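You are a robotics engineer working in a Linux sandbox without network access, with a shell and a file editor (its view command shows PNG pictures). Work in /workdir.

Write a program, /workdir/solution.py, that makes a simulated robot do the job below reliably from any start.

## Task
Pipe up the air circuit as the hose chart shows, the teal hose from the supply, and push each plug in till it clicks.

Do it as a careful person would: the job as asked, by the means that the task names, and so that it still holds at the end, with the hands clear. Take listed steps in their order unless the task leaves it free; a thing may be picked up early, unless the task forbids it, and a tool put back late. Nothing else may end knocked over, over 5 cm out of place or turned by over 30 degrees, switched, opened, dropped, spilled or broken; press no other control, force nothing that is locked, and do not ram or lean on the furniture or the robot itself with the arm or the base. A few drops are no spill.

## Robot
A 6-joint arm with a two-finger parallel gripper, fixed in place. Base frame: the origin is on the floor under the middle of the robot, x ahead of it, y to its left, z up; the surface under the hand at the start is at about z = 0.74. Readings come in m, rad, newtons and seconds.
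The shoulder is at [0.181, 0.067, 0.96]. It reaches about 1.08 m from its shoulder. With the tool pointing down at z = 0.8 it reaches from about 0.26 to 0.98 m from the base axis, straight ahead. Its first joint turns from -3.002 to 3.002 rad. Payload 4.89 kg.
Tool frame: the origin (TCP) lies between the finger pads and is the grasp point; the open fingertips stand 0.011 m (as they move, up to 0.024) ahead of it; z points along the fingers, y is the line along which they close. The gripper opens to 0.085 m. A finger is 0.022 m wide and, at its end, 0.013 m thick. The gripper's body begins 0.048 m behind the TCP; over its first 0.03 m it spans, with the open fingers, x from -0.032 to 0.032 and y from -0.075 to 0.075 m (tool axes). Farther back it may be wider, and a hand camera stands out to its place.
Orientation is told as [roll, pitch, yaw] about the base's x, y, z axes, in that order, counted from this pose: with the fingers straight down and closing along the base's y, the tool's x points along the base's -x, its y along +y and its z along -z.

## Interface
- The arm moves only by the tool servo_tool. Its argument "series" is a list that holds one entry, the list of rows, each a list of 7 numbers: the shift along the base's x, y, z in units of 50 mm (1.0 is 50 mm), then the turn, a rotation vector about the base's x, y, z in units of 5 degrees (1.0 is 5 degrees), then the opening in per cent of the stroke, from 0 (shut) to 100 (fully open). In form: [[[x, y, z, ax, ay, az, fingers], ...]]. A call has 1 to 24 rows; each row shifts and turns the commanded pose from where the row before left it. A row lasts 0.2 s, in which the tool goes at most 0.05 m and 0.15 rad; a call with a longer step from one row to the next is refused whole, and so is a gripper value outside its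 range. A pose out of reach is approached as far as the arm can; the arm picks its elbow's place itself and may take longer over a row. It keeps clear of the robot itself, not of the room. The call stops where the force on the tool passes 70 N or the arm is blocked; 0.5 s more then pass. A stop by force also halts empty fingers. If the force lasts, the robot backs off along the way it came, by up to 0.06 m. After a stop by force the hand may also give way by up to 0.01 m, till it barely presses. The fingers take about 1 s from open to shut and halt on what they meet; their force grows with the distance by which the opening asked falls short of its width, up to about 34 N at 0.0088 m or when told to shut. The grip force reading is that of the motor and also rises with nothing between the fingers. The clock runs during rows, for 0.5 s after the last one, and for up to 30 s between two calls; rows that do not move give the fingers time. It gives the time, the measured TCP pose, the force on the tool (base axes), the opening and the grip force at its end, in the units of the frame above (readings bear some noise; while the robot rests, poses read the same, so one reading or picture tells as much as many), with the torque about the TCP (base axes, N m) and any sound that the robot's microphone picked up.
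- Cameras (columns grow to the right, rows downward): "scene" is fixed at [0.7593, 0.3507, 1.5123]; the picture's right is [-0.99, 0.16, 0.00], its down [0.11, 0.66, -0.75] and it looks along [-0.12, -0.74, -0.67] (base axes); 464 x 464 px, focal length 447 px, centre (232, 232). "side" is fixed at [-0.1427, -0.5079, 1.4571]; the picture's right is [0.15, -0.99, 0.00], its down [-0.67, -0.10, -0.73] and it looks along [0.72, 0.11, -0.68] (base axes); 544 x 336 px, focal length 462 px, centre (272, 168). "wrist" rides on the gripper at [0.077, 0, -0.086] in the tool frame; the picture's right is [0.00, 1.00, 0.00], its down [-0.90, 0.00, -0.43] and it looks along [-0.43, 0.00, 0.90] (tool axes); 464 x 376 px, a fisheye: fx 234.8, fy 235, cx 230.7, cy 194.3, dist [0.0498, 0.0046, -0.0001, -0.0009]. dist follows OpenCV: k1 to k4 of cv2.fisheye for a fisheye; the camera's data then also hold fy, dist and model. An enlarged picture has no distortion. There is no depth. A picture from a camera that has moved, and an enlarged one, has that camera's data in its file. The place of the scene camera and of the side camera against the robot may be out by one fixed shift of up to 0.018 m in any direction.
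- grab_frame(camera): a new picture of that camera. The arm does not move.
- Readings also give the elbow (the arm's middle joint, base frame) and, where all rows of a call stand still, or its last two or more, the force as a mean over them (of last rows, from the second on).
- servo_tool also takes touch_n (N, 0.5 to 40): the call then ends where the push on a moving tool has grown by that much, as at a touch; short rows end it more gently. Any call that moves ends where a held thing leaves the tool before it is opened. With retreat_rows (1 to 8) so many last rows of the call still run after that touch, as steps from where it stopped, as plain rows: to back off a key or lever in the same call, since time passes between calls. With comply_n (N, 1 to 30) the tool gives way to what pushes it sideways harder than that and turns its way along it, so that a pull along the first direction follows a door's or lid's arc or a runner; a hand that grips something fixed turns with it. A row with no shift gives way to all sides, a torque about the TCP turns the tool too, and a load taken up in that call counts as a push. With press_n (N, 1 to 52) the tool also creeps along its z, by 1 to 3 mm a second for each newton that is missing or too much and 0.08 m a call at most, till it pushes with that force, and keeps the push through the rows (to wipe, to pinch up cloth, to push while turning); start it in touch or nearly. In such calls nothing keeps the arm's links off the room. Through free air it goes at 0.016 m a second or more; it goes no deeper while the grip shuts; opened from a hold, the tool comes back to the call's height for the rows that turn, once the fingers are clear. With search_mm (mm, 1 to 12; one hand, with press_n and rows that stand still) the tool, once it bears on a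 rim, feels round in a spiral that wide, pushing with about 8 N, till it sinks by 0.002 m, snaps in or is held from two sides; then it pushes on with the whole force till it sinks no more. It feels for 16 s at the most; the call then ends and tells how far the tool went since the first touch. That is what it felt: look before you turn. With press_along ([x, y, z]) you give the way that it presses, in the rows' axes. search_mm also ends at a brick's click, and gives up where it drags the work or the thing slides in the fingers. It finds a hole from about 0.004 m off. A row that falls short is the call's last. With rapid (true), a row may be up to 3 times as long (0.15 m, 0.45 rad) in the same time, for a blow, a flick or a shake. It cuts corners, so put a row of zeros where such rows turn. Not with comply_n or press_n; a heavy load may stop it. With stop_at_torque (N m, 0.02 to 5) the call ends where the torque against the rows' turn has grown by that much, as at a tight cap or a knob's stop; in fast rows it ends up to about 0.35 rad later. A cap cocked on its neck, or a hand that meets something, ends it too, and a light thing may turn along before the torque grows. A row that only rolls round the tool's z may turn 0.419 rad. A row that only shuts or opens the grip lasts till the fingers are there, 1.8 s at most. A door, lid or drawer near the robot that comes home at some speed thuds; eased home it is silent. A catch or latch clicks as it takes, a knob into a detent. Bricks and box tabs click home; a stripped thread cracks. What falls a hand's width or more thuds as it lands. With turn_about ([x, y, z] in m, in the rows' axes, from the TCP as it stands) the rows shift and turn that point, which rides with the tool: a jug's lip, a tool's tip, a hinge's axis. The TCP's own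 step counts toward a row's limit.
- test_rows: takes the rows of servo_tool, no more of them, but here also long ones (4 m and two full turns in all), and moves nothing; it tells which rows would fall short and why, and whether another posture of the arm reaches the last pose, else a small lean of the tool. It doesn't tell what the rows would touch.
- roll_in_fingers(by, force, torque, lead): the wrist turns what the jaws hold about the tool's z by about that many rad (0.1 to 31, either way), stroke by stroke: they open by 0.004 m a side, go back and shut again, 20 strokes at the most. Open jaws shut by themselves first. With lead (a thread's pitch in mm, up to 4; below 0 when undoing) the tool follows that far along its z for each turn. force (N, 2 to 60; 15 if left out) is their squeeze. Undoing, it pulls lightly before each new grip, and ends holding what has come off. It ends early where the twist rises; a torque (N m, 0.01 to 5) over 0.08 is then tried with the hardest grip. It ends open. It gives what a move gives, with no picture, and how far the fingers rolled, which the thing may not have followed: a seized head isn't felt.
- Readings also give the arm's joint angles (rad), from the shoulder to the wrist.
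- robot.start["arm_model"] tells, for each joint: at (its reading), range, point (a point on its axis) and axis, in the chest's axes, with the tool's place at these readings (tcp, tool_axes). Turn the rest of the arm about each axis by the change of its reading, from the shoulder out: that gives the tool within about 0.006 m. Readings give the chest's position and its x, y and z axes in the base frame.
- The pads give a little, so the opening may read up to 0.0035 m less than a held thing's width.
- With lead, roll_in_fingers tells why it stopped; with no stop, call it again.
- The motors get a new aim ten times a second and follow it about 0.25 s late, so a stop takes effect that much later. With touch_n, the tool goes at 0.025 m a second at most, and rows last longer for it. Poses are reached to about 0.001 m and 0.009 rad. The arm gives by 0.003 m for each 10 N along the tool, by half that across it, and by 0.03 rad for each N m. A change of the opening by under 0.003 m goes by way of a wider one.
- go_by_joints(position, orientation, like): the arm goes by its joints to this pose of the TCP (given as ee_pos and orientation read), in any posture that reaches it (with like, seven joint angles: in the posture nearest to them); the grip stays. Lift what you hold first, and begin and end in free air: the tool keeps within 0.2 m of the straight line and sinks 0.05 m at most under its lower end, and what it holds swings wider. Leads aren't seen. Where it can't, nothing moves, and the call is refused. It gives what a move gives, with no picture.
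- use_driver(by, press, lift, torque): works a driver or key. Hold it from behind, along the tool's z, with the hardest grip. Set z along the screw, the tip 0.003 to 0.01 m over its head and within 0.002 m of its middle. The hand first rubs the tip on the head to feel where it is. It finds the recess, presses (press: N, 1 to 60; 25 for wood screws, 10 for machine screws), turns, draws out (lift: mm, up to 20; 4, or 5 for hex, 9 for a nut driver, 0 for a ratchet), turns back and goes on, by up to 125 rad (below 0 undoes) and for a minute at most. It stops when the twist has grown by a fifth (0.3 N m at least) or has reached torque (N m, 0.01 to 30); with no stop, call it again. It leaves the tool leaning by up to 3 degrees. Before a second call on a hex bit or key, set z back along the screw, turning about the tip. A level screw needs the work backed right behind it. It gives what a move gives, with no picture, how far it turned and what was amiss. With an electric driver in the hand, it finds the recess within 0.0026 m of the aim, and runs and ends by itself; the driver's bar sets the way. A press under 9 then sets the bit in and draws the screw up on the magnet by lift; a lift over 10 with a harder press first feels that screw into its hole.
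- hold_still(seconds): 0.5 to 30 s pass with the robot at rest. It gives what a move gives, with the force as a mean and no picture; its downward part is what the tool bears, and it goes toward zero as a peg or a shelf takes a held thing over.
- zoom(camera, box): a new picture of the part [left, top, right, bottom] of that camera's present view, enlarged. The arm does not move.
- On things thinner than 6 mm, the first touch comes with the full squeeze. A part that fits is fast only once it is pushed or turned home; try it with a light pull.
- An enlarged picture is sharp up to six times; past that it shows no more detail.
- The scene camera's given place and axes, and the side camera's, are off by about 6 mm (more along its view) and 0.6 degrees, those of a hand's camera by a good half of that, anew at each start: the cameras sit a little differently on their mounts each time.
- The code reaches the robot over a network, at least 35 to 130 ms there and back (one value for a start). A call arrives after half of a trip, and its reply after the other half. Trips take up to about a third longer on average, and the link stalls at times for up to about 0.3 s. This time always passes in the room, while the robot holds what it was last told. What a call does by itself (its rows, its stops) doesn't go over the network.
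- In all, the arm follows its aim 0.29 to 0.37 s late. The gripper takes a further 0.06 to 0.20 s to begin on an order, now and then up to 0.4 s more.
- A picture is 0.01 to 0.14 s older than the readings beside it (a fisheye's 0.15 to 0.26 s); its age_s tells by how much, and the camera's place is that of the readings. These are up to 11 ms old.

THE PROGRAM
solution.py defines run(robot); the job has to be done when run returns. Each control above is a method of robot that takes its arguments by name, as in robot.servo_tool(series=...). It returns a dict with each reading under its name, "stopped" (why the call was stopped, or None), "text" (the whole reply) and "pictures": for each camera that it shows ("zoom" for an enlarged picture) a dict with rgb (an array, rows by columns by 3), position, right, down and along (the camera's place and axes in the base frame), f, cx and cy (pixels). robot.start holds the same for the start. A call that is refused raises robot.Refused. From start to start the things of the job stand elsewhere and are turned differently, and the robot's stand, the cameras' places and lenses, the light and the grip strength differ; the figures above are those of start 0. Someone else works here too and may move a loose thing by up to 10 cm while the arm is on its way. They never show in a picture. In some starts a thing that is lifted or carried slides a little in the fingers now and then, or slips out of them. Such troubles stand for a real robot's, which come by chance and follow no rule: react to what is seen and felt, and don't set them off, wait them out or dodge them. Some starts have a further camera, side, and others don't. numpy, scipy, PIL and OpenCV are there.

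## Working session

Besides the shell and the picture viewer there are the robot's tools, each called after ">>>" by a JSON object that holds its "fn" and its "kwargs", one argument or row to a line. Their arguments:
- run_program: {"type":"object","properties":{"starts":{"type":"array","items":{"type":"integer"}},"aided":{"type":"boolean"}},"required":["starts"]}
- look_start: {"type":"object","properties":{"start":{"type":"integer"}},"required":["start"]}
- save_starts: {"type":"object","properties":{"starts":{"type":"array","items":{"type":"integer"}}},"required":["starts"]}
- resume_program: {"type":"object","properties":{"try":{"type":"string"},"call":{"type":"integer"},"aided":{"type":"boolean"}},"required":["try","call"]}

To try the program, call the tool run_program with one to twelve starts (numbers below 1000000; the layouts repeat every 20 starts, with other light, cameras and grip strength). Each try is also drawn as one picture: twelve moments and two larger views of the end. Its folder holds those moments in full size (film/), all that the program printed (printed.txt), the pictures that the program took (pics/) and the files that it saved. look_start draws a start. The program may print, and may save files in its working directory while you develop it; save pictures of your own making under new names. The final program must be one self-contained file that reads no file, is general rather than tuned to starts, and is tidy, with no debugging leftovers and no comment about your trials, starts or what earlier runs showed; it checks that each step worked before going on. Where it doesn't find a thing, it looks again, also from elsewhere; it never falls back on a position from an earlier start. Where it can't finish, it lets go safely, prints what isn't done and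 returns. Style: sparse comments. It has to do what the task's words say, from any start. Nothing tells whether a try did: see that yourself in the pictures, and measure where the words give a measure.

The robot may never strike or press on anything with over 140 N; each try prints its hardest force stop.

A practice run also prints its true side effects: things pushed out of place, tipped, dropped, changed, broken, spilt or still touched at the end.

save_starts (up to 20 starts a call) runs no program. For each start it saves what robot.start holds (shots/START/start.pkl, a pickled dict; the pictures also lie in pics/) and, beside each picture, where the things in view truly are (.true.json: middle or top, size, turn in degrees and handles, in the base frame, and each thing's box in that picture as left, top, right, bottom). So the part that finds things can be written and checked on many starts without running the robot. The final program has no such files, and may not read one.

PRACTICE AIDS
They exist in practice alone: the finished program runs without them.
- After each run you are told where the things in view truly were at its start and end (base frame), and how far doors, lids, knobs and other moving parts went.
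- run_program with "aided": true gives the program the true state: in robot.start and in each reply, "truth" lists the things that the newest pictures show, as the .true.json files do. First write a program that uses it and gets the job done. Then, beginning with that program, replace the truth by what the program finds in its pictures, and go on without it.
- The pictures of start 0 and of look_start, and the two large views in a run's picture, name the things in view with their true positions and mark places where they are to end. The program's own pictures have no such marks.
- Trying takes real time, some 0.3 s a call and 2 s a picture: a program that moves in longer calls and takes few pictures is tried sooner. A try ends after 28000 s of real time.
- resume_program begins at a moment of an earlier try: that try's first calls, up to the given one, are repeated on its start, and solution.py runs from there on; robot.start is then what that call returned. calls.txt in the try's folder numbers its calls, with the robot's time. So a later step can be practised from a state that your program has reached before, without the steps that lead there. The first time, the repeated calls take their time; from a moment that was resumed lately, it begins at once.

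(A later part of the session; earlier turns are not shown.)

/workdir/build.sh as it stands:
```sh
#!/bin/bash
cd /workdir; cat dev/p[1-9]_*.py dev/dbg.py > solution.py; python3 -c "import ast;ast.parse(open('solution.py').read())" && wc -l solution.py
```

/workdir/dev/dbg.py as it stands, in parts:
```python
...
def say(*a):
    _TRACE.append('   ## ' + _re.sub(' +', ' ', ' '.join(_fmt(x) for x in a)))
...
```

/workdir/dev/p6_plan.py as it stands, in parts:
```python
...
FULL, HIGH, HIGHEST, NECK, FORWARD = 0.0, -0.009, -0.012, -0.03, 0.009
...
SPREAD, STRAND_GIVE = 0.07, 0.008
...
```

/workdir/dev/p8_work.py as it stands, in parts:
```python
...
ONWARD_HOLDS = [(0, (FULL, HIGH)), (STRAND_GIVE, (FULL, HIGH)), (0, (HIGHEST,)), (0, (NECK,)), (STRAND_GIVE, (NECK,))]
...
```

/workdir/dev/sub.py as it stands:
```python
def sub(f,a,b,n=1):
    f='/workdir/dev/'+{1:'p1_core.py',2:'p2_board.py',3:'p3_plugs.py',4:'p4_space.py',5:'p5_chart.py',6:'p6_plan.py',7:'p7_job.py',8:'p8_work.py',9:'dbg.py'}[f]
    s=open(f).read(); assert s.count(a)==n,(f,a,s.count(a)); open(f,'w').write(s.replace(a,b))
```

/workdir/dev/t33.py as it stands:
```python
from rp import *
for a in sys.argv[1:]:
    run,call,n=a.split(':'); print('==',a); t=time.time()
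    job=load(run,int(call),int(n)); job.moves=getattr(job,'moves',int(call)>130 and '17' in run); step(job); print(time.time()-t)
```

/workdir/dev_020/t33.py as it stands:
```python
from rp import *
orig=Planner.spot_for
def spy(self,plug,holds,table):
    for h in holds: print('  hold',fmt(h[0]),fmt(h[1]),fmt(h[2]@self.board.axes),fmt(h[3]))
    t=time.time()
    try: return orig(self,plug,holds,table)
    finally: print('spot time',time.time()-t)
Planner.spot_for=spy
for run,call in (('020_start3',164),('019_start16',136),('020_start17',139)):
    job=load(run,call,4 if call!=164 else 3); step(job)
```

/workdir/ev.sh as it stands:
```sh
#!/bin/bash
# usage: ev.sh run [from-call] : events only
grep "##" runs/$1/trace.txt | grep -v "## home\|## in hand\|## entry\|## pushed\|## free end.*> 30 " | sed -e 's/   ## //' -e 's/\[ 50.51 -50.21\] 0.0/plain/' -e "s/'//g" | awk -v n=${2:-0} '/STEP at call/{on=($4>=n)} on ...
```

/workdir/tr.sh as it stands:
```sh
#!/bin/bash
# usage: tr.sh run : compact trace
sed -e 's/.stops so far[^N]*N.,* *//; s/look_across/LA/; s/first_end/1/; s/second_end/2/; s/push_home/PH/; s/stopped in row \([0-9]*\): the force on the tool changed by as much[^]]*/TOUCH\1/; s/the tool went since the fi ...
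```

```bash
cd /workdir && cd dev && python3 - <<'EOF'
from sub import sub
sub(6, "FULL, HIGH, HIGHEST, NECK, FORWARD = 0.0, -0.009, -0.012, -0.03, 0.009", "FULL, HIGH, NECK, FORWARD = 0.0, -0.009, -0.03, 0.009")
sub(8, "ONWARD_HOLDS = [(0, (FULL, HIGH)), (STRAND_GIVE, (FULL, HIGH)), (0, (HIGHEST,)), (0, (NECK,)), (STRAND_GIVE, (NECK,))]\n\n\n", "")
sub(8, '''        for give, alongs in ONWARD_HOLDS:
''', '''        kinds = [(FULL, HIGH), (NECK,)]
        for give, alongs in itertools.product((0, STRAND_GIVE), kinds[::-1] if self.mishaps % 4 == 2 else kinds):
''')
sub(8, '''say("onward", give, len(options))''', '''say("onward", give, alongs, len(options))''')
EOF
cd .. && ./build.sh && python3 dev/lint.py | grep -v "unused local"; python3 dev/t33.py 026_start44:43:3 2>&1 | tail -8; rm -rf dev_028; cp -r dev dev_028; du -sh runs; df -h . | tail -1
```

```text
2104 solution.py
unused def persistent_id
unused def persistent_load
attr? 2079 self __dict__
attr? 839 arm min
== 026_start44:43:3
Traceback (most recent call last):
  File "/workdir/dev/t33.py", line 4, in <module>
    job=load(run,int(call),int(n)); job.moves=getattr(job,'moves',int(call)>130 and '17' in run); step(job); print(time.time()-t)
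  File "/workdir/dev/rp.py", line 11, in load
    d=pickle.load(open('/workdir/runs/'+run+'/log.pkl','rb'))
                  ~~~~^^^^^^^^^^^^^^^^^^^^^^^^^^^^^^^^^^^^^^
FileNotFoundError: [Errno 2] No such file or directory: '/workdir/runs/026_start44/log.pkl'
2.0G	runs
/dev/vda        252G  3.5G   78G   5% /
```

>>> {"fn": "run_program", "kwargs": {
  "starts": [44,60,61,62,63,64,66,71,72,79,157,78]
}}

```text
start 44: the program ran to its end; ended at 617 s after 231 calls; force stops 0; side effects: none; picture: runs/029_start44/film.png
truly, at the start (base frame, m): teal hose middle [0.736, -0.158, 0.744]; hose plug middle [0.667, -0.091, 0.747], turned -116.0 degrees; hose plug middle [0.641, -0.145, 0.747], turned -116.0 degrees; yellow hose middle [0.853, -0.348, 0.744]; hose plug middle [0.828, -0.256, 0.747], turned -146.0 degrees; hose plug middle [0.778, -0.289, 0.747], turned -146.0 degrees; yellow hose middle [0.364, -0.548, 0.745]; hose plug middle [0.296, -0.479, 0.748], turned -118.0 degrees; hose plug middle [0.27, -0.535, 0.747], turned -117.0 degrees; yellow hose middle [0.405, -0.753, 0.744]; hose plug middle [0.342, -0.681, 0.747], turned -121.0 degrees; hose plug middle [0.311, -0.733, 0.747], turned -121.0 degrees
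truly, at the end (base frame, m): teal hose middle [0.605, -0.324, 0.911]; hose plug middle [0.637, -0.289, 0.822], turned 162.0 degrees; hose plug middle [0.572, -0.353, 0.822], turned -141.0 degrees; yellow hose middle [0.521, -0.471, 0.91]; hose plug middle [0.509, -0.417, 0.822], turned -93.0 degrees; hose plug middle [0.524, -0.53, 0.822], turned -30.0 degrees; yellow hose middle [0.618, -0.432, 0.912]; hose plug middle [0.594, -0.459, 0.822], turned 58.0 degrees; hose plug middle [0.647, -0.406, 0.822], turned -61.0 degrees; yellow hose middle [0.624, -0.379, 0.902]; hose plug middle [0.542, -0.385, 0.822], turned 160.0 degrees; hose plug middle [0.696, -0.357, 0.822], turned 30.0 degrees
All hoses are plugged in as the chart shows.
real 1051 s, cpu 154 s, pics 49, seated 8

start 60: the program ran to its end; ended at 865 s after 301 calls; force stops 0; side effects: none; picture: runs/029_start60/film.png
truly, at the start (base frame, m): teal hose middle [0.762, -0.182, 0.745]; hose plug middle [0.731, -0.105, 0.747], turned -155.0 degrees; hose plug middle [0.676, -0.13, 0.747], turned -155.0 degrees; yellow hose middle [0.992, -0.245, 0.744]; hose plug middle [1.011, -0.151, 0.747], turned -173.0 degrees; hose plug middle [0.951, -0.158, 0.747], turned -173.0 degrees; yellow hose middle [0.401, -0.573, 0.744]; hose plug middle [0.395, -0.478, 0.747], turned -158.0 degrees; hose plug middle [0.339, -0.5, 0.747], turned -158.0 degrees; yellow hose middle [0.447, -0.791, 0.744]; hose plug middle [0.414, -0.701, 0.747], turned -141.0 degrees; hose plug middle [0.367, -0.739, 0.747], turned -141.0 degrees
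truly, at the end (base frame, m): teal hose middle [0.701, -0.282, 0.901]; hose plug middle [0.679, -0.318, 0.822], turned -82.0 degrees; hose plug middle [0.742, -0.255, 0.822], turned -132.0 degrees; yellow hose middle [0.626, -0.437, 0.91]; hose plug middle [0.615, -0.382, 0.822], turned -88.0 degrees; hose plug middle [0.629, -0.495, 0.822], turned -39.0 degrees; yellow hose middle [0.727, -0.398, 0.91]; hose plug middle [0.7, -0.424, 0.821], turned -16.0 degrees; hose plug middle [0.753, -0.371, 0.822], turned -79.0 degrees; yellow hose middle [0.729, -0.343, 0.902]; hose plug middle [0.647, -0.35, 0.822], turned 155.0 degrees; hose plug middle [0.803, -0.321, 0.822], turned 40.0 degrees
All hoses are plugged in as the chart shows.
real 1407 s, cpu 229 s, pics 64, seated 8

start 61: the program ran to its end; ended at 894 s after 300 calls; force stops 0; side effects: none; picture: runs/029_start61/film.png
truly, at the start (base frame, m): teal hose middle [0.606, -0.093, 0.744]; hose plug middle [0.557, -0.038, 0.747], turned -145.0 degrees; hose plug middle [0.508, -0.072, 0.747], turned -145.0 degrees; yellow hose middle [0.802, -0.13, 0.744]; hose plug middle [0.782, -0.036, 0.747], turned -150.0 degrees; hose plug middle [0.73, -0.066, 0.747], turned -150.0 degrees; yellow hose middle [0.286, -0.425, 0.744]; hose plug middle [0.22, -0.355, 0.747], turned -119.0 degrees; hose plug middle [0.192, -0.408, 0.747], turned -119.0 degrees; yellow hose middle [0.315, -0.566, 0.744]; hose plug middle [0.241, -0.505, 0.747], turned -111.0 degrees; hose plug middle [0.219, -0.561, 0.747], turned -111.0 degrees
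truly, at the end (base frame, m): teal hose middle [0.55, -0.208, 0.897]; hose plug middle [0.537, -0.247, 0.822], turned -93.0 degrees; hose plug middle [0.601, -0.184, 0.822], turned -140.0 degrees; yellow hose middle [0.491, -0.36, 0.904]; hose plug middle [0.488, -0.424, 0.822], turned -91.0 degrees; hose plug middle [0.474, -0.311, 0.822], turned 133.0 degrees; yellow hose middle [0.587, -0.33, 0.91]; hose plug middle [0.558, -0.353, 0.822], turned -12.0 degrees; hose plug middle [0.611, -0.301, 0.822], turned -80.0 degrees; yellow hose middle [0.588, -0.27, 0.903]; hose plug middle [0.506, -0.279, 0.822], turned 150.0 degrees; hose plug middle [0.661, -0.251, 0.822], turned 33.0 degrees
Setback: the fingers do not hold a plug
Setback: the move was cut short (stopped in row 8: the held thing left the tool)
All hoses are plugged in as the chart shows.
real 1526 s, cpu 266 s, pics 64, seated 8

start 62: the program ran to its end; ended at 812 s after 273 calls; force stops 0; side effects: none; picture: runs/029_start62/film.png
truly, at the start (base frame, m): teal hose middle [0.705, -0.001, 0.751]; hose plug middle [0.62, 0.048, 0.747], turned -96.0 degrees; hose plug middle [0.613, -0.012, 0.747], turned -96.0 degrees; yellow hose middle [0.748, -0.016, 0.744]; hose plug middle [0.748, 0.079, 0.747], turned -162.0 degrees; hose plug middle [0.691, 0.061, 0.747], turned -162.0 degrees; yellow hose middle [0.319, -0.426, 0.744]; hose plug middle [0.321, -0.33, 0.747], turned -149.0 degrees; hose plug middle [0.271, -0.362, 0.747], turned -148.0 degrees; yellow hose middle [0.32, -0.571, 0.744]; hose plug middle [0.252, -0.504, 0.747], turned -116.0 degrees; hose plug middle [0.225, -0.558, 0.747], turned -116.0 degrees
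truly, at the end (base frame, m): teal hose middle [0.56, -0.214, 0.911]; hose plug middle [0.601, -0.183, 0.822], turned 159.0 degrees; hose plug middle [0.537, -0.247, 0.822], turned -145.0 degrees; yellow hose middle [0.585, -0.268, 0.904]; hose plug middle [0.506, -0.279, 0.822], turned 128.0 degrees; hose plug middle [0.661, -0.25, 0.822], turned 21.0 degrees; yellow hose middle [0.493, -0.354, 0.898]; hose plug middle [0.488, -0.424, 0.822], turned 82.0 degrees; hose plug middle [0.474, -0.311, 0.822], turned -17.0 degrees; yellow hose middle [0.583, -0.324, 0.912]; hose plug middle [0.558, -0.353, 0.822], turned 44.0 degrees; hose plug middle [0.611, -0.3, 0.822], turned -59.0 degrees
Setback: the plug sits askew in the fingers
Setback: the plug is not where it was seen
All hoses are plugged in as the chart shows.
real 1451 s, cpu 259 s, pics 58, seated 8

start 63: the program ran to its end; ended at 892 s after 317 calls; force stops 0; side effects: none; picture: runs/029_start63/film.png
truly, at the start (base frame, m): teal hose middle [0.719, -0.193, 0.752]; hose plug middle [0.679, -0.116, 0.748], turned 13.0 degrees; hose plug middle [0.659, -0.13, 0.749], turned 56.0 degrees; yellow hose middle [0.803, -0.081, 0.744]; hose plug middle [0.805, 0.014, 0.747], turned -163.0 degrees; hose plug middle [0.749, -0.002, 0.747], turned -163.0 degrees; yellow hose middle [0.303, -0.509, 0.744]; hose plug middle [0.323, -0.416, 0.747], turned -174.0 degrees; hose plug middle [0.263, -0.423, 0.747], turned -174.0 degrees; yellow hose middle [0.356, -0.682, 0.744]; hose plug middle [0.325, -0.592, 0.747], turned -142.0 degrees; hose plug middle [0.277, -0.629, 0.747], turned -142.0 degrees
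truly, at the end (base frame, m): teal hose middle [0.605, -0.252, 0.909]; hose plug middle [0.572, -0.282, 0.822], turned -27.0 degrees; hose plug middle [0.636, -0.22, 0.822], turned -90.0 degrees; yellow hose middle [0.622, -0.365, 0.912]; hose plug middle [0.647, -0.336, 0.822], turned -143.0 degrees; hose plug middle [0.594, -0.389, 0.822], turned 170.0 degrees; yellow hose middle [0.523, -0.407, 0.907]; hose plug middle [0.523, -0.46, 0.822], turned 76.0 degrees; hose plug middle [0.509, -0.347, 0.822], turned -60.0 degrees; yellow hose middle [0.623, -0.306, 0.903]; hose plug middle [0.542, -0.314, 0.822], turned 150.0 degrees; hose plug middle [0.696, -0.286, 0.822], turned 34.0 degrees
Setback: the plug is no longer where it was
All hoses are plugged in as the chart shows.
real 1433 s, cpu 228 s, pics 70, seated 8

start 64: the program ran to its end; ended at 625 s after 229 calls; force stops 0; side effects: none; picture: runs/029_start64/film.png
truly, at the start (base frame, m): teal hose middle [0.735, -0.158, 0.744]; hose plug middle [0.667, -0.092, 0.747], turned -116.0 degrees; hose plug middle [0.641, -0.146, 0.747], turned -116.0 degrees; yellow hose middle [0.853, -0.348, 0.744]; hose plug middle [0.828, -0.256, 0.747], turned -146.0 degrees; hose plug middle [0.778, -0.289, 0.747], turned -147.0 degrees; yellow hose middle [0.364, -0.548, 0.745]; hose plug middle [0.296, -0.479, 0.748], turned -118.0 degrees; hose plug middle [0.27, -0.535, 0.747], turned -117.0 degrees; yellow hose middle [0.404, -0.754, 0.744]; hose plug middle [0.342, -0.682, 0.747], turned -121.0 degrees; hose plug middle [0.311, -0.733, 0.747], turned -121.0 degrees
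truly, at the end (base frame, m): teal hose middle [0.606, -0.321, 0.91]; hose plug middle [0.573, -0.353, 0.822], turned 160.0 degrees; hose plug middle [0.636, -0.289, 0.822], turned 78.0 degrees; yellow hose middle [0.521, -0.472, 0.91]; hose plug middle [0.509, -0.417, 0.822], turned -99.0 degrees; hose plug middle [0.523, -0.53, 0.822], turned -34.0 degrees; yellow hose middle [0.62, -0.434, 0.911]; hose plug middle [0.594, -0.459, 0.822], turned 19.0 degrees; hose plug middle [0.647, -0.407, 0.822], turned -79.0 degrees; yellow hose middle [0.625, -0.38, 0.902]; hose plug middle [0.542, -0.385, 0.823], turned 169.0 degrees; hose plug middle [0.696, -0.357, 0.822], turned 50.0 degrees
All hoses are plugged in as the chart shows.
real 1065 s, cpu 153 s, pics 51, seated 8

start 66: the program ran to its end; ended at 939 s after 316 calls; force stops 0; side effects: none; picture: runs/029_start66/film.png
truly, at the start (base frame, m): teal hose middle [0.653, -0.169, 0.744]; hose plug middle [0.588, -0.143, 0.747], turned -121.0 degrees; hose plug middle [0.557, -0.195, 0.747], turned -120.0 degrees; yellow hose middle [0.879, -0.288, 0.744]; hose plug middle [0.88, -0.193, 0.747], turned -162.0 degrees; hose plug middle [0.823, -0.211, 0.747], turned -162.0 degrees; yellow hose middle [0.432, -0.435, 0.775]; hose plug middle [0.363, -0.382, 0.747], turned -100.0 degrees; hose plug middle [0.352, -0.441, 0.747], turned -101.0 degrees; yellow hose middle [0.382, -0.613, 0.744]; hose plug middle [0.343, -0.525, 0.747], turned -138.0 degrees; hose plug middle [0.299, -0.565, 0.747], turned -138.0 degrees
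truly, at the end (base frame, m): teal hose middle [0.612, -0.28, 0.898]; hose plug middle [0.608, -0.317, 0.822], turned 15.0 degrees; hose plug middle [0.672, -0.255, 0.822], turned -121.0 degrees; yellow hose middle [0.559, -0.443, 0.906]; hose plug middle [0.559, -0.495, 0.822], turned 62.0 degrees; hose plug middle [0.544, -0.382, 0.822], turned -65.0 degrees; yellow hose middle [0.645, -0.329, 0.901]; hose plug middle [0.731, -0.322, 0.822], turned -163.0 degrees; hose plug middle [0.577, -0.35, 0.822], turned -84.0 degrees; yellow hose middle [0.655, -0.397, 0.911]; hose plug middle [0.629, -0.424, 0.822], turned 28.0 degrees; hose plug middle [0.682, -0.371, 0.822], turned -67.0 degrees
All hoses are plugged in as the chart shows.
real 1532 s, cpu 280 s, pics 67, seated 8

start 71: the program ran to its end; ended at 682 s after 236 calls; force stops 0; side effects: none; picture: runs/029_start71/film.png
truly, at the start (base frame, m): teal hose middle [0.773, -0.001, 0.744]; hose plug middle [0.717, 0.076, 0.747], turned -125.0 degrees; hose plug middle [0.682, 0.027, 0.747], turned -125.0 degrees; yellow hose middle [0.928, -0.042, 0.744]; hose plug middle [0.922, 0.053, 0.747], turned -158.0 degrees; hose plug middle [0.866, 0.03, 0.747], turned -158.0 degrees; yellow hose middle [0.421, -0.339, 0.748]; hose plug middle [0.413, -0.247, 0.747], turned -116.0 degrees; hose plug middle [0.386, -0.301, 0.747], turned -116.0 degrees; yellow hose middle [0.428, -0.57, 0.744]; hose plug middle [0.346, -0.52, 0.747], turned -103.0 degrees; hose plug middle [0.332, -0.579, 0.747], turned -103.0 degrees
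truly, at the end (base frame, m): teal hose middle [0.675, -0.18, 0.911]; hose plug middle [0.707, -0.148, 0.822], turned 160.0 degrees; hose plug middle [0.643, -0.211, 0.822], turned -141.0 degrees; yellow hose middle [0.593, -0.335, 0.907]; hose plug middle [0.594, -0.389, 0.822], turned 73.0 degrees; hose plug middle [0.58, -0.276, 0.822], turned -51.0 degrees; yellow hose middle [0.685, -0.2, 0.86]; hose plug middle [0.612, -0.244, 0.822], turned 176.0 degrees; hose plug middle [0.767, -0.215, 0.822], turned 132.0 degrees; yellow hose middle [0.69, -0.292, 0.912]; hose plug middle [0.665, -0.318, 0.822], turned 43.0 degrees; hose plug middle [0.718, -0.265, 0.822], turned -60.0 degrees
All hoses are plugged in as the chart shows.
real 1185 s, cpu 186 s, pics 50, seated 8

start 72: the program ran to its end; ended at 828 s after 268 calls; force stops 0; side effects: none; picture: runs/029_start72/film.png
truly, at the start (base frame, m): teal hose middle [0.59, -0.144, 0.745]; hose plug middle [0.575, -0.062, 0.747], turned -167.0 degrees; hose plug middle [0.516, -0.075, 0.747], turned -167.0 degrees; yellow hose middle [0.714, -0.041, 0.744]; hose plug middle [0.648, 0.029, 0.747], turned -118.0 degrees; hose plug middle [0.62, -0.024, 0.747], turned -118.0 degrees; yellow hose middle [0.248, -0.398, 0.749]; hose plug middle [0.225, -0.307, 0.747], turned -109.0 degrees; hose plug middle [0.205, -0.364, 0.747], turned -109.0 degrees; yellow hose middle [0.248, -0.643, 0.744]; hose plug middle [0.237, -0.548, 0.747], turned -155.0 degrees; hose plug middle [0.183, -0.573, 0.747], turned -155.0 degrees
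truly, at the end (base frame, m): teal hose middle [0.48, -0.213, 0.905]; hose plug middle [0.466, -0.247, 0.822], turned -13.0 degrees; hose plug middle [0.53, -0.184, 0.822], turned -130.0 degrees; yellow hose middle [0.514, -0.328, 0.912]; hose plug middle [0.541, -0.301, 0.822], turned -89.0 degrees; hose plug middle [0.487, -0.353, 0.822], turned -160.0 degrees; yellow hose middle [0.364, -0.364, 0.869]; hose plug middle [0.417, -0.424, 0.822], turned -150.0 degrees; hose plug middle [0.403, -0.311, 0.822], turned -133.0 degrees; yellow hose middle [0.519, -0.274, 0.904]; hose plug middle [0.59, -0.251, 0.822], turned -154.0 degrees; hose plug middle [0.435, -0.279, 0.822], turned -52.0 degrees
Setback: the move was cut short (stopped in row 2: the held thing left the tool)
All hoses are plugged in as the chart shows.
real 1480 s, cpu 274 s, pics 57, seated 8

start 79: the program ran to its end; ended at 777 s after 263 calls; force stops 0; side effects: none; picture: runs/029_start79/film.png
truly, at the start (base frame, m): teal hose middle [0.758, -0.179, 0.744]; hose plug middle [0.771, -0.084, 0.747], turned -170.0 degrees; hose plug middle [0.712, -0.095, 0.747], turned -170.0 degrees; yellow hose middle [0.934, -0.184, 0.744]; hose plug middle [0.918, -0.09, 0.747], turned -152.0 degrees; hose plug middle [0.865, -0.118, 0.747], turned -152.0 degrees; yellow hose middle [0.432, -0.516, 0.745]; hose plug middle [0.388, -0.427, 0.747], turned -121.0 degrees; hose plug middle [0.357, -0.478, 0.747], turned -121.0 degrees; yellow hose middle [0.527, -0.701, 0.744]; hose plug middle [0.453, -0.64, 0.747], turned -111.0 degrees; hose plug middle [0.432, -0.696, 0.747], turned -111.0 degrees
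truly, at the end (base frame, m): teal hose middle [0.674, -0.32, 0.911]; hose plug middle [0.644, -0.353, 0.822], turned 150.0 degrees; hose plug middle [0.706, -0.289, 0.822], turned 74.0 degrees; yellow hose middle [0.593, -0.475, 0.91]; hose plug middle [0.58, -0.417, 0.822], turned -121.0 degrees; hose plug middle [0.594, -0.53, 0.822], turned -50.0 degrees; yellow hose middle [0.689, -0.367, 0.897]; hose plug middle [0.612, -0.385, 0.822], turned 178.0 degrees; hose plug middle [0.767, -0.357, 0.822], turned 45.0 degrees; yellow hose middle [0.706, -0.436, 0.903]; hose plug middle [0.665, -0.459, 0.822], turned -82.0 degrees; hose plug middle [0.718, -0.406, 0.822], turned 67.0 degrees
All hoses are plugged in as the chart shows.
real 1382 s, cpu 228 s, pics 56, seated 8

start 157: the program ran to its end; ended at 1133 s after 398 calls; force stops 0; side effects: none; picture: runs/029_start157/film.png
truly, at the start (base frame, m): teal hose middle [0.689, -0.127, 0.744]; hose plug middle [0.621, -0.085, 0.747], turned -122.0 degrees; hose plug middle [0.589, -0.136, 0.747], turned -122.0 degrees; yellow hose middle [0.921, -0.068, 0.744]; hose plug middle [0.845, -0.01, 0.747], turned -109.0 degrees; hose plug middle [0.825, -0.067, 0.747], turned -109.0 degrees; yellow hose middle [0.448, -0.349, 0.751]; hose plug middle [0.417, -0.31, 0.747], turned -98.0 degrees; hose plug middle [0.409, -0.369, 0.747], turned -97.0 degrees; yellow hose middle [0.437, -0.722, 0.744]; hose plug middle [0.392, -0.638, 0.747], turned -134.0 degrees; hose plug middle [0.351, -0.681, 0.747], turned -134.0 degrees
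truly, at the end (base frame, m): teal hose middle [0.654, -0.248, 0.904]; hose plug middle [0.643, -0.282, 0.822], turned 8.0 degrees; hose plug middle [0.707, -0.22, 0.822], turned -119.0 degrees; yellow hose middle [0.691, -0.306, 0.906]; hose plug middle [0.767, -0.286, 0.822], turned 160.0 degrees; hose plug middle [0.612, -0.314, 0.822], turned -157.0 degrees; yellow hose middle [0.587, -0.382, 0.861]; hose plug middle [0.594, -0.458, 0.822], turned -133.0 degrees; hose plug middle [0.58, -0.347, 0.822], turned 130.0 degrees; yellow hose middle [0.689, -0.361, 0.912]; hose plug middle [0.664, -0.388, 0.822], turned 42.0 degrees; hose plug middle [0.717, -0.336, 0.823], turned -62.0 degrees; hose chart middle [0.87, -0.501, 0.873], turned -155.0 degrees
Setback: the hose is out of reach
Setback: the plug did not click into B
Setback: the socket cannot be reached with this grip
All hoses are plugged in as the chart shows.
real 1879 s, cpu 329 s, pics 88, seated 8

start 78: the program ran to its end; ended at 795 s after 275 calls; force stops 0; side effects: none; picture: runs/029_start78/film.png
truly, at the start (base frame, m): teal hose middle [0.771, -0.112, 0.744]; hose plug middle [0.692, -0.058, 0.747], turned -106.0 degrees; hose plug middle [0.675, -0.116, 0.747], turned -106.0 degrees; yellow hose middle [0.983, -0.168, 0.744]; hose plug middle [0.942, -0.082, 0.747], turned -136.0 degrees; hose plug middle [0.899, -0.124, 0.747], turned -136.0 degrees; yellow hose middle [0.38, -0.507, 0.744]; hose plug middle [0.299, -0.451, 0.747], turned -99.0 degrees; hose plug middle [0.289, -0.51, 0.747], turned -99.0 degrees; yellow hose middle [0.413, -0.74, 0.744]; hose plug middle [0.343, -0.674, 0.747], turned -115.0 degrees; hose plug middle [0.318, -0.729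, 0.747], turned -115.0 degrees
truly, at the end (base frame, m): teal hose middle [0.64, -0.288, 0.912]; hose plug middle [0.672, -0.254, 0.822], turned 151.0 degrees; hose plug middle [0.608, -0.317, 0.823], turned -152.0 degrees; yellow hose middle [0.558, -0.443, 0.907]; hose plug middle [0.558, -0.495, 0.822], turned 63.0 degrees; hose plug middle [0.544, -0.382, 0.823], turned -59.0 degrees; yellow hose middle [0.657, -0.386, 0.91]; hose plug middle [0.63, -0.424, 0.822], turned 179.0 degrees; hose plug middle [0.682, -0.37, 0.822], turned 54.0 degrees; yellow hose middle [0.659, -0.34, 0.905]; hose plug middle [0.731, -0.321, 0.822], turned -148.0 degrees; hose plug middle [0.577, -0.35, 0.822], turned -61.0 degrees; hose chart middle [0.778, -0.632, 0.873], turned -151.0 degrees
Setback: the plug is no longer where it was
All hoses are plugged in as the chart shows.
real 1398 s, cpu 229 s, pics 60, seated 8
```

```bash
cd /workdir; ./ev.sh 029_start157 0 200 | grep -v "^rated\|^way in\|^sideways" | sed -n '1,200p' | awk '/STEP at call/{n++} n>=4' | head -110
```

```text
STEP at call 94 [OUT, PUSH, IN]
free end <- [103.5 -48.3 -14.5] [ 0.14 -0.24 -0.96] s0.00> <y [112.4 -46.4 -14. ] [ 0.1 -0.19 -0.98] s1.36> 3.25 [1.52 1.38 1.01] True
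free end <- [103.5 -48.3 -14.5] [ 0.14 -0.24 -0.96] s0.00> <y [127.1 -42.2 -2.5] [ 0.97 0.04 -0.23] s0.92> 7.93 [1.16 0.54 0.86] True
onward 0 (0.0, -0.009) 42
regrip 0.0241 42 18.92 <held [-2.1 19.3] t32.0 s0.00>
take <y [112.4 -46.4 -14. ] [ 0.1 -0.19 -0.98] s1.36> <y [112. -46.5 -13.4] [ 0.12 -0.19 -0.98] s1.41> 1.37
second A 0.0256 -25.39 13
STEP at call 122 [OUT, PUSH, IN, A]
search <y [-133.9 138.5 -65. ] [-0.61 0.79 0. ] s1.29> <y [-181.7 101.8 -65. ] [-0.62 0.79 0. ] s1.02>
PRINT Setback: the hose is out of reach
STEP at call 129 [OUT, PUSH, IN, A]
scan <t [166.6 152.4 -65. ] [-0.23 0.97 0. ] s1.11 m> <t [108.5 139. -65. ] [-0.24 0.97 0. ] s1.09 m> <y [-134.4 138.7 -65. ] [-0.58 0.82 0. ] s0.96 m> <y [-134.2 61.1 -65. ] [-0.54 -0.84 0. ] s0.80 m
search <y [-182. 101.7 -65. ] [-0.6 0.8 0. ] s0.93 m> <y [-134.2 138.7 -65. ] [-0.62 0.78 0. ] s1.19 m>
search <y [-145.9 66.4 -54.5] [-0.82 -0.34 0.45] s0.74 m> <y [-133.9 138.2 -65. ] [-0.61 0.79 0. ] s1.31 m> <y [-181.7 101.9 -65. ] [-0.62 0.79 0. ] s1.04>
stage 0.0128 <y [-133.9 138.2 -65. ] [-0.61 0.79 0. ] s1.31 m> <y [-133.9 138.2 -65. ] [-0.61 0.79 0. ] s1.31 m> <held [-10.1 22.4] t105.0 s0.00> [-311.08 119.43 -45.47]
take <y [-133.9 138.2 -65. ] [-0.61 0.79 0. ] s1.31 m> <y [-133.9 137.9 -65. ] [-0.6 0.8 0. ] s1.29> 1.18
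STEP at call 156 [OUT, PUSH, IN, A]
scan <y [-301.2 108.8 -65. ] [-0.65 0.76 0. ] s0.95 m> <y [-350.6 68.9 -65. ] [-0.69 0.73 0. ] s0.84 m>
locate <y [-350.6 68.9 -65. ] [-0.69 0.73 0. ] s0.84 m> <y [-350.3 68.3 -63.5] [-0.57 0.76 -0.3 ] s0.99> [0.8 1.17]
chose -0.0304 <y [-350.3 68.3 -63.5] [-0.57 0.76 -0.3 ] s0.99 m> <held [-0.1 20.3] t48.0 s0.00> -134.22
take <y [-350.3 68.3 -63.5] [-0.57 0.76 -0.3 ] s0.99 m> <y [-349.1 67.8 -63.8] [-0.65 0.73 -0.2 ] s1.16> 1.15
hangs [-27.1 -27.84 -30.51] [-23.85 -39.5 -27.84] [-0.39 -0.21 -0.89] 1.71
first B -115.39 -125.81
PRINT Setback: the plug did not click into B
STEP at call 227 [OUT, PUSH, IN, A]
scan <y [-295.8 94.5 -65. ] [-0.68 0.73 0. ] s0.96 m> <y [-340.6 58.5 -65. ] [-0.59 0.81 0. ] s0.80 m>
locate <y [-295.8 94.5 -65. ] [-0.68 0.73 0. ] s0.96 m> <y [-295.8 93.9 -62.9] [-0.67 0.74 -0.03] s1.17> [0.95 1.39]
chose -0.0008 <y [-295.8 93.9 -62.9] [-0.67 0.74 -0.03] s1.17 m> <held [-5.3 21.1] t58.0 s0.00> 108.16
take <y [-295.8 93.9 -62.9] [-0.67 0.74 -0.03] s1.17 m> <y [-294.8 92.6 -63.3] [-0.67 0.74 -0.02] s1.47> 1.59
hangs [-13.22 40.29 -28.07] [-27.63 52.75 -27.34] [ 0.12 0.22 -0.97] 1.57
first PULL -25.39 114.96
STEP at call 255 [OUT, PUSH, IN, A, PULL]
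free end <- [-150.8 -137.6 -13.8] [ 0.13 0.16 -0.98] s0.00> <y [-151.2 -123.5 -14.4] [ 0.16 0.24 -0.96] s1.24> 4.92 [1.24 0.87 1.43] True
free end <- [-150.8 -137.6 -13.8] [ 0.13 0.16 -0.98] s0.00> <y [-137.2 -106.9 -18.9] [ 0.6 0.45 -0.66] s0.78> 15.48 [0.67 1. 0.56] True
onward 0 (0.0, -0.009) 0
onward 0 (-0.03,) 0
onward 0.008 (0.0, -0.009) 42
regrip 0.0152 42 -101.16 <held [-1.5 19.8] t40.0 s0.00>
take <y [-151.2 -123.5 -14.4] [ 0.16 0.24 -0.96] s1.24> <y [-151.5 -121.6 -12.6] [ 0.17 0.22 -0.96] s1.20> 1.48
second B 0.0198 -5.39 21
PRINT Setback: the socket cannot be reached with this grip
STEP at call 294 [OUT, PUSH, IN, A, PULL]
off aim [-0.0029 0.0033 -0.0031] [ 0.0007 -0.0153 -0.0033]
free end <y [-151.2 -123.5 -14.4] [ 0.16 0.24 -0.96] s1.24> <y [-167.2 -109.3 -13.6] [ 0.1 0.17 -0.98] s1.23> 5.66 [0.98 1.14 1.46] True
onward 0 (0.0, -0.009) 3
regrip 0.0119 3 -118.52 <held [-1.6 26.7] t40.0 s0.00>
take <y [-167.2 -109.3 -13.6] [ 0.1 0.17 -0.98] s1.23> <y [-166.4 -107.6 -12.9] [ 0.11 0.15 -0.98] s1.29> 1.45
second B 0.023 4.61 26
STEP at call 335 [OUT, PUSH, IN, A, PULL, B]
locate <t [108.5 139. -65. ] [-0.24 0.97 0. ] s1.09 m> <t [109.4 139. -65. ] [-0.22 0.97 0. ] s1.17> [1.04 1.25]
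chose 0.0001 <t [109.4 139. -65. ] [-0.22 0.97 0. ] s1.17 m> <held [-2.5 21.1] t58.0 s0.00> -90.0
take <t [109.4 139. -65. ] [-0.22 0.97 0. ] s1.17 m> <t [109.3 139.4 -65. ] [-0.24 0.97 0. ] s1.36> 1.43
hangs [ 0. -69.32 -87.82] [ -2.34 -75. -87.73] [-0.02 0.01 -1. ] 1.63
first AIR -15.39 -91.5
STEP at call 357 [OUT, PUSH, IN, A, PULL, B, AIR]
free end <- [207.9 17.6 -43.5] [-0. -0. -1.] s0.00> <t [185.4 17.8 -39.2] [-0.75 0.12 -0.65] s0.88> 14.04 [0.57 1.48 0.3 ] True
free end <t [185.4 17.8 -39.2] [-0.75 0.12 -0.65] s0.88> <t [203.1 12.7 -47.2] [-0.04 -0.06 -1. ] s1.28> 12.26 [1.58 1.51 0.45 0.74] True
free end <t [185.4 17.8 -39.2] [-0.75 0.12 -0.65] s0.88> <t [185.2 18.3 -39. ] [-0.77 0.15 -0.62] s0.78> 13.45 [0.6 1.45 0.24 0.29] True
onward 0 (0.0, -0.009) 42
regrip 0.0164 42 124.34 <held [-7.4 19.8] t40.0 s0.00>
route 0.0029
off aim [0.0035 0.0015 0.0029] [-0.0033 0.0027 -0.0042]
take <t [203.1 12.7 -47.2] [-0.04 -0.06 -1. ] s1.28> <t [203.1 13.1 -46.1] [-0.02 -0.06 -1. ] s1.38> 0.8
second P 0.0219 -5.39 27
STEP at call 390 [OUT, PUSH, IN, A, PULL, B, AIR, P]
PRINT All hoses are plugged in as the chart shows.
```

```bash
cd /workdir && for r in 61 62; do echo == $r; ./tr.sh 029_start$r | grep -v "## rated" | grep -B14 -A3 "PRINT Setback: the \(fingers\|plug sits\)" | cut -c1-220; done; grep -h "## onward" runs/029_*/trace.txt | awk '{print $3,$4,$5,($NF>0)}' | sort | uniq -c; grep -c "## lead" runs/029_*/trace.txt | tr '\n' ' '
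```

```text
== 61
   ## regrip 0.0225 42 -36.5 <held [-1.5 19.8] t40.0 s0.00>
50 t151.2 2/take/face p[0.7167,-0.1382,0.9605] o[-1.0,-0.476,-0.953] F[0.07,-0.02,0.05] w0.0244  
51 t157.1 2/take/face/travel p[0.5413,-0.2307,0.9131] o[-0.29,-0.79,0.031] F[-0.2,0.2,-0.3] w0.0244  
52 t159.0 2/take/face/travel p[0.558,-0.2364,0.841] o[-0.288,-0.791,0.032] F[0.24,-0.13,-0.01] w0.0244  
53   picture 15 2/take
   ## take <y [ 87.6 -51.9 -13.8] [-0.09 -0.21 -0.97] s1.42> <y [ 88.6 -51.5 -13.4] [-0.1 -0.19 -0.98] s1.45> 1.3
   ## way in [-0. -0. -1.]
54 t161.1 2/take/reach_in p[0.5817,-0.2445,0.8187] o[-0.269,-0.775,0.018] F[0.8,1.0,0.0] w0.0244  
55 t162.6 2/take/reach_in p[0.5898,-0.2471,0.8107] o[-0.269,-0.775,0.018] F[-1.1,-0.9,0.3] w0.0244 ['t5'] 
56 t164.3 2/take/close_on p[0.5898,-0.247,0.8108] o[-0.269,-0.775,0.018] F[-0.1,0.09,-0.09] w0.0147  
   ## second PUSH 0.0203 -135.18 22
57 t166.1 2 p[0.5897,-0.2468,0.8259] o[-0.269,-0.775,0.018] F[0.1,0.4,0.3] w0.0147  
58 t167.6 2/travel p[0.5902,-0.2497,0.8664] o[0.004,-0.695,-0.168] F[-0.2,0.1,-0.2] w0.0147  
59 t175.0 2 p[0.5579,-0.3666,0.8664] o[-0.001,-0.695,1.573] F[0.4,0.8,0.6] w0.0050 ['t10'] 
   ## PRINT Setback: the fingers do not hold a plug
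60 t183.6 let_go/put_back p[0.583,-0.2459,0.9063] o[-0.005,-0.701,-0.07] F[0.7,0.7,-0.9] w0.0050 ['t5'] 
61 t185.0 let_go/put_back p[0.5903,-0.2493,0.9057] o[-0.005,-0.695,-0.162] F[0.1,-0.3,-0.4] w0.0050 ['t5'] 
62 t186.7 let_go/back_off p[0.5902,-0.2493,0.9057] o[-0.005,-0.695,-0.162] F[-0.1,-0.23,-0.34] w0.0243  
== 62
164 t501.1 2/take/reach_in p[0.4454,-0.279,0.8182] o[0.498,-0.633,-1.909] F[0.4,0.3,0.3] w0.0244 ['t5'] 
165 t502.9 2/take/close_on p[0.4454,-0.2789,0.8183] o[0.497,-0.635,-1.918] F[0.29,-0.1,-0.01] w0.0148  
   ## second PULL 0.0217 -65.04 24
166 t504.4 2 p[0.4437,-0.2788,0.8324] o[0.498,-0.634,-1.919] F[0.5,0.9,-0.8] w0.0148  
167 t506.4 2/travel p[0.4527,-0.2796,0.8724] o[-0.003,-0.695,-1.601] F[0.4,0.0,-1.3] w0.0148  
168 t516.4 2 p[0.4706,-0.4296,0.8722] o[-0.002,-0.695,0.346] F[0.1,-0.2,0.5] w0.0153 ['t10'] 
169 t517.9 2/PH/line_up p[0.4704,-0.4297,0.8702] o[-0.002,-0.695,0.346] F[-0.01,0.24,-0.07] w0.0153  
170   picture 36 2/PH/line_up/look_in_hand
   ## sideways 1.46
   ## in hand <held [ 0.6 26.6] t39.7 s0.00> <held [ 6.1 31.8] t40.6 s1.02> 19.04
171 t520.7 2/PH/line_up p[0.472,-0.4295,0.8766] o[0.002,-0.707,0.344] F[-0.15,0.15,0.02] w0.0153  
172   picture 37 2/PH/line_up/look_in_hand
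   ## sideways 1.56
   ## in hand <held [ 6.1 31.8] t40.6 s1.02> <held [ 6. 31.8] t41.6 s0.97> 19.0
   ## PRINT Setback: the plug sits askew in the fingers
173 t532.0 let_go/put_back p[0.4523,-0.2793,0.8799] o[-0.003,-0.696,-1.599] F[-0.3,0.9,-0.3] w0.0151 ['t5'] 
174 t533.0 let_go/put_back p[0.4521,-0.2793,0.8801] o[-0.003,-0.696,-1.599] F[-0.67,0.44,-0.77] w0.0151 ['t5'] 
175 t536.1 let_go/put_back p[0.444,-0.2799,0.8342] o[0.501,-0.635,-1.922] F[0.3,0.0,-0.3] w0.0151 ['t3'] 
      2 0 (-0.03,) 0 0
      1 0 (-0.03,) 42 1
      3 0 (0.0, -0.009) 0
     50 0 (0.0, -0.009) 1
      1 0.008 (-0.03,) 0 0
      1 0.008 (0.0, -0.009) 0
      1 0.008 (0.0, -0.009) 1
runs/029_start157/trace.txt:0 runs/029_start44/trace.txt:0 runs/029_start60/trace.txt:0 runs/029_start61/trace.txt:1 runs/029_start62/trace.txt:0 runs/029_start63/trace.txt:0 runs/029_start64/trace.txt:0 runs/029_start66/trace.txt:0 runs/029_start71/trace.txt:0 runs/029_start72/trace.txt:0 runs/029_start78/trace.txt:0 runs/029_start79/trace.txt:1 
```

```bash
cd /workdir && ls && cat build.sh && wc -l dev/p*_*.py dev/dbg.py solution.py && diff -rq dev dev_028 | head; grep -n "say(" dev/p[1-9]_*.py | wc -l
```

```text
build.sh
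dev
dev_018
dev_020
dev_021
dev_024
dev_025
dev_028
ev.sh
mont.py
pics
pv.py
resume.sh
runs
shots
show.sh
solution.py
start0
tmp
tr.sh
#!/bin/bash
cd /workdir; cat dev/p[1-9]_*.py dev/dbg.py > solution.py; python3 -c "import ast;ast.parse(open('solution.py').read())" && wc -l solution.py
   326 dev/p1_core.py
   119 dev/p2_board.py
   273 dev/p3_plugs.py
   166 dev/p4_space.py
    98 dev/p5_chart.py
   305 dev/p6_plan.py
   284 dev/p7_job.py
   437 dev/p8_work.py
    96 dev/dbg.py
  2104 solution.py
  4208 total
23
```

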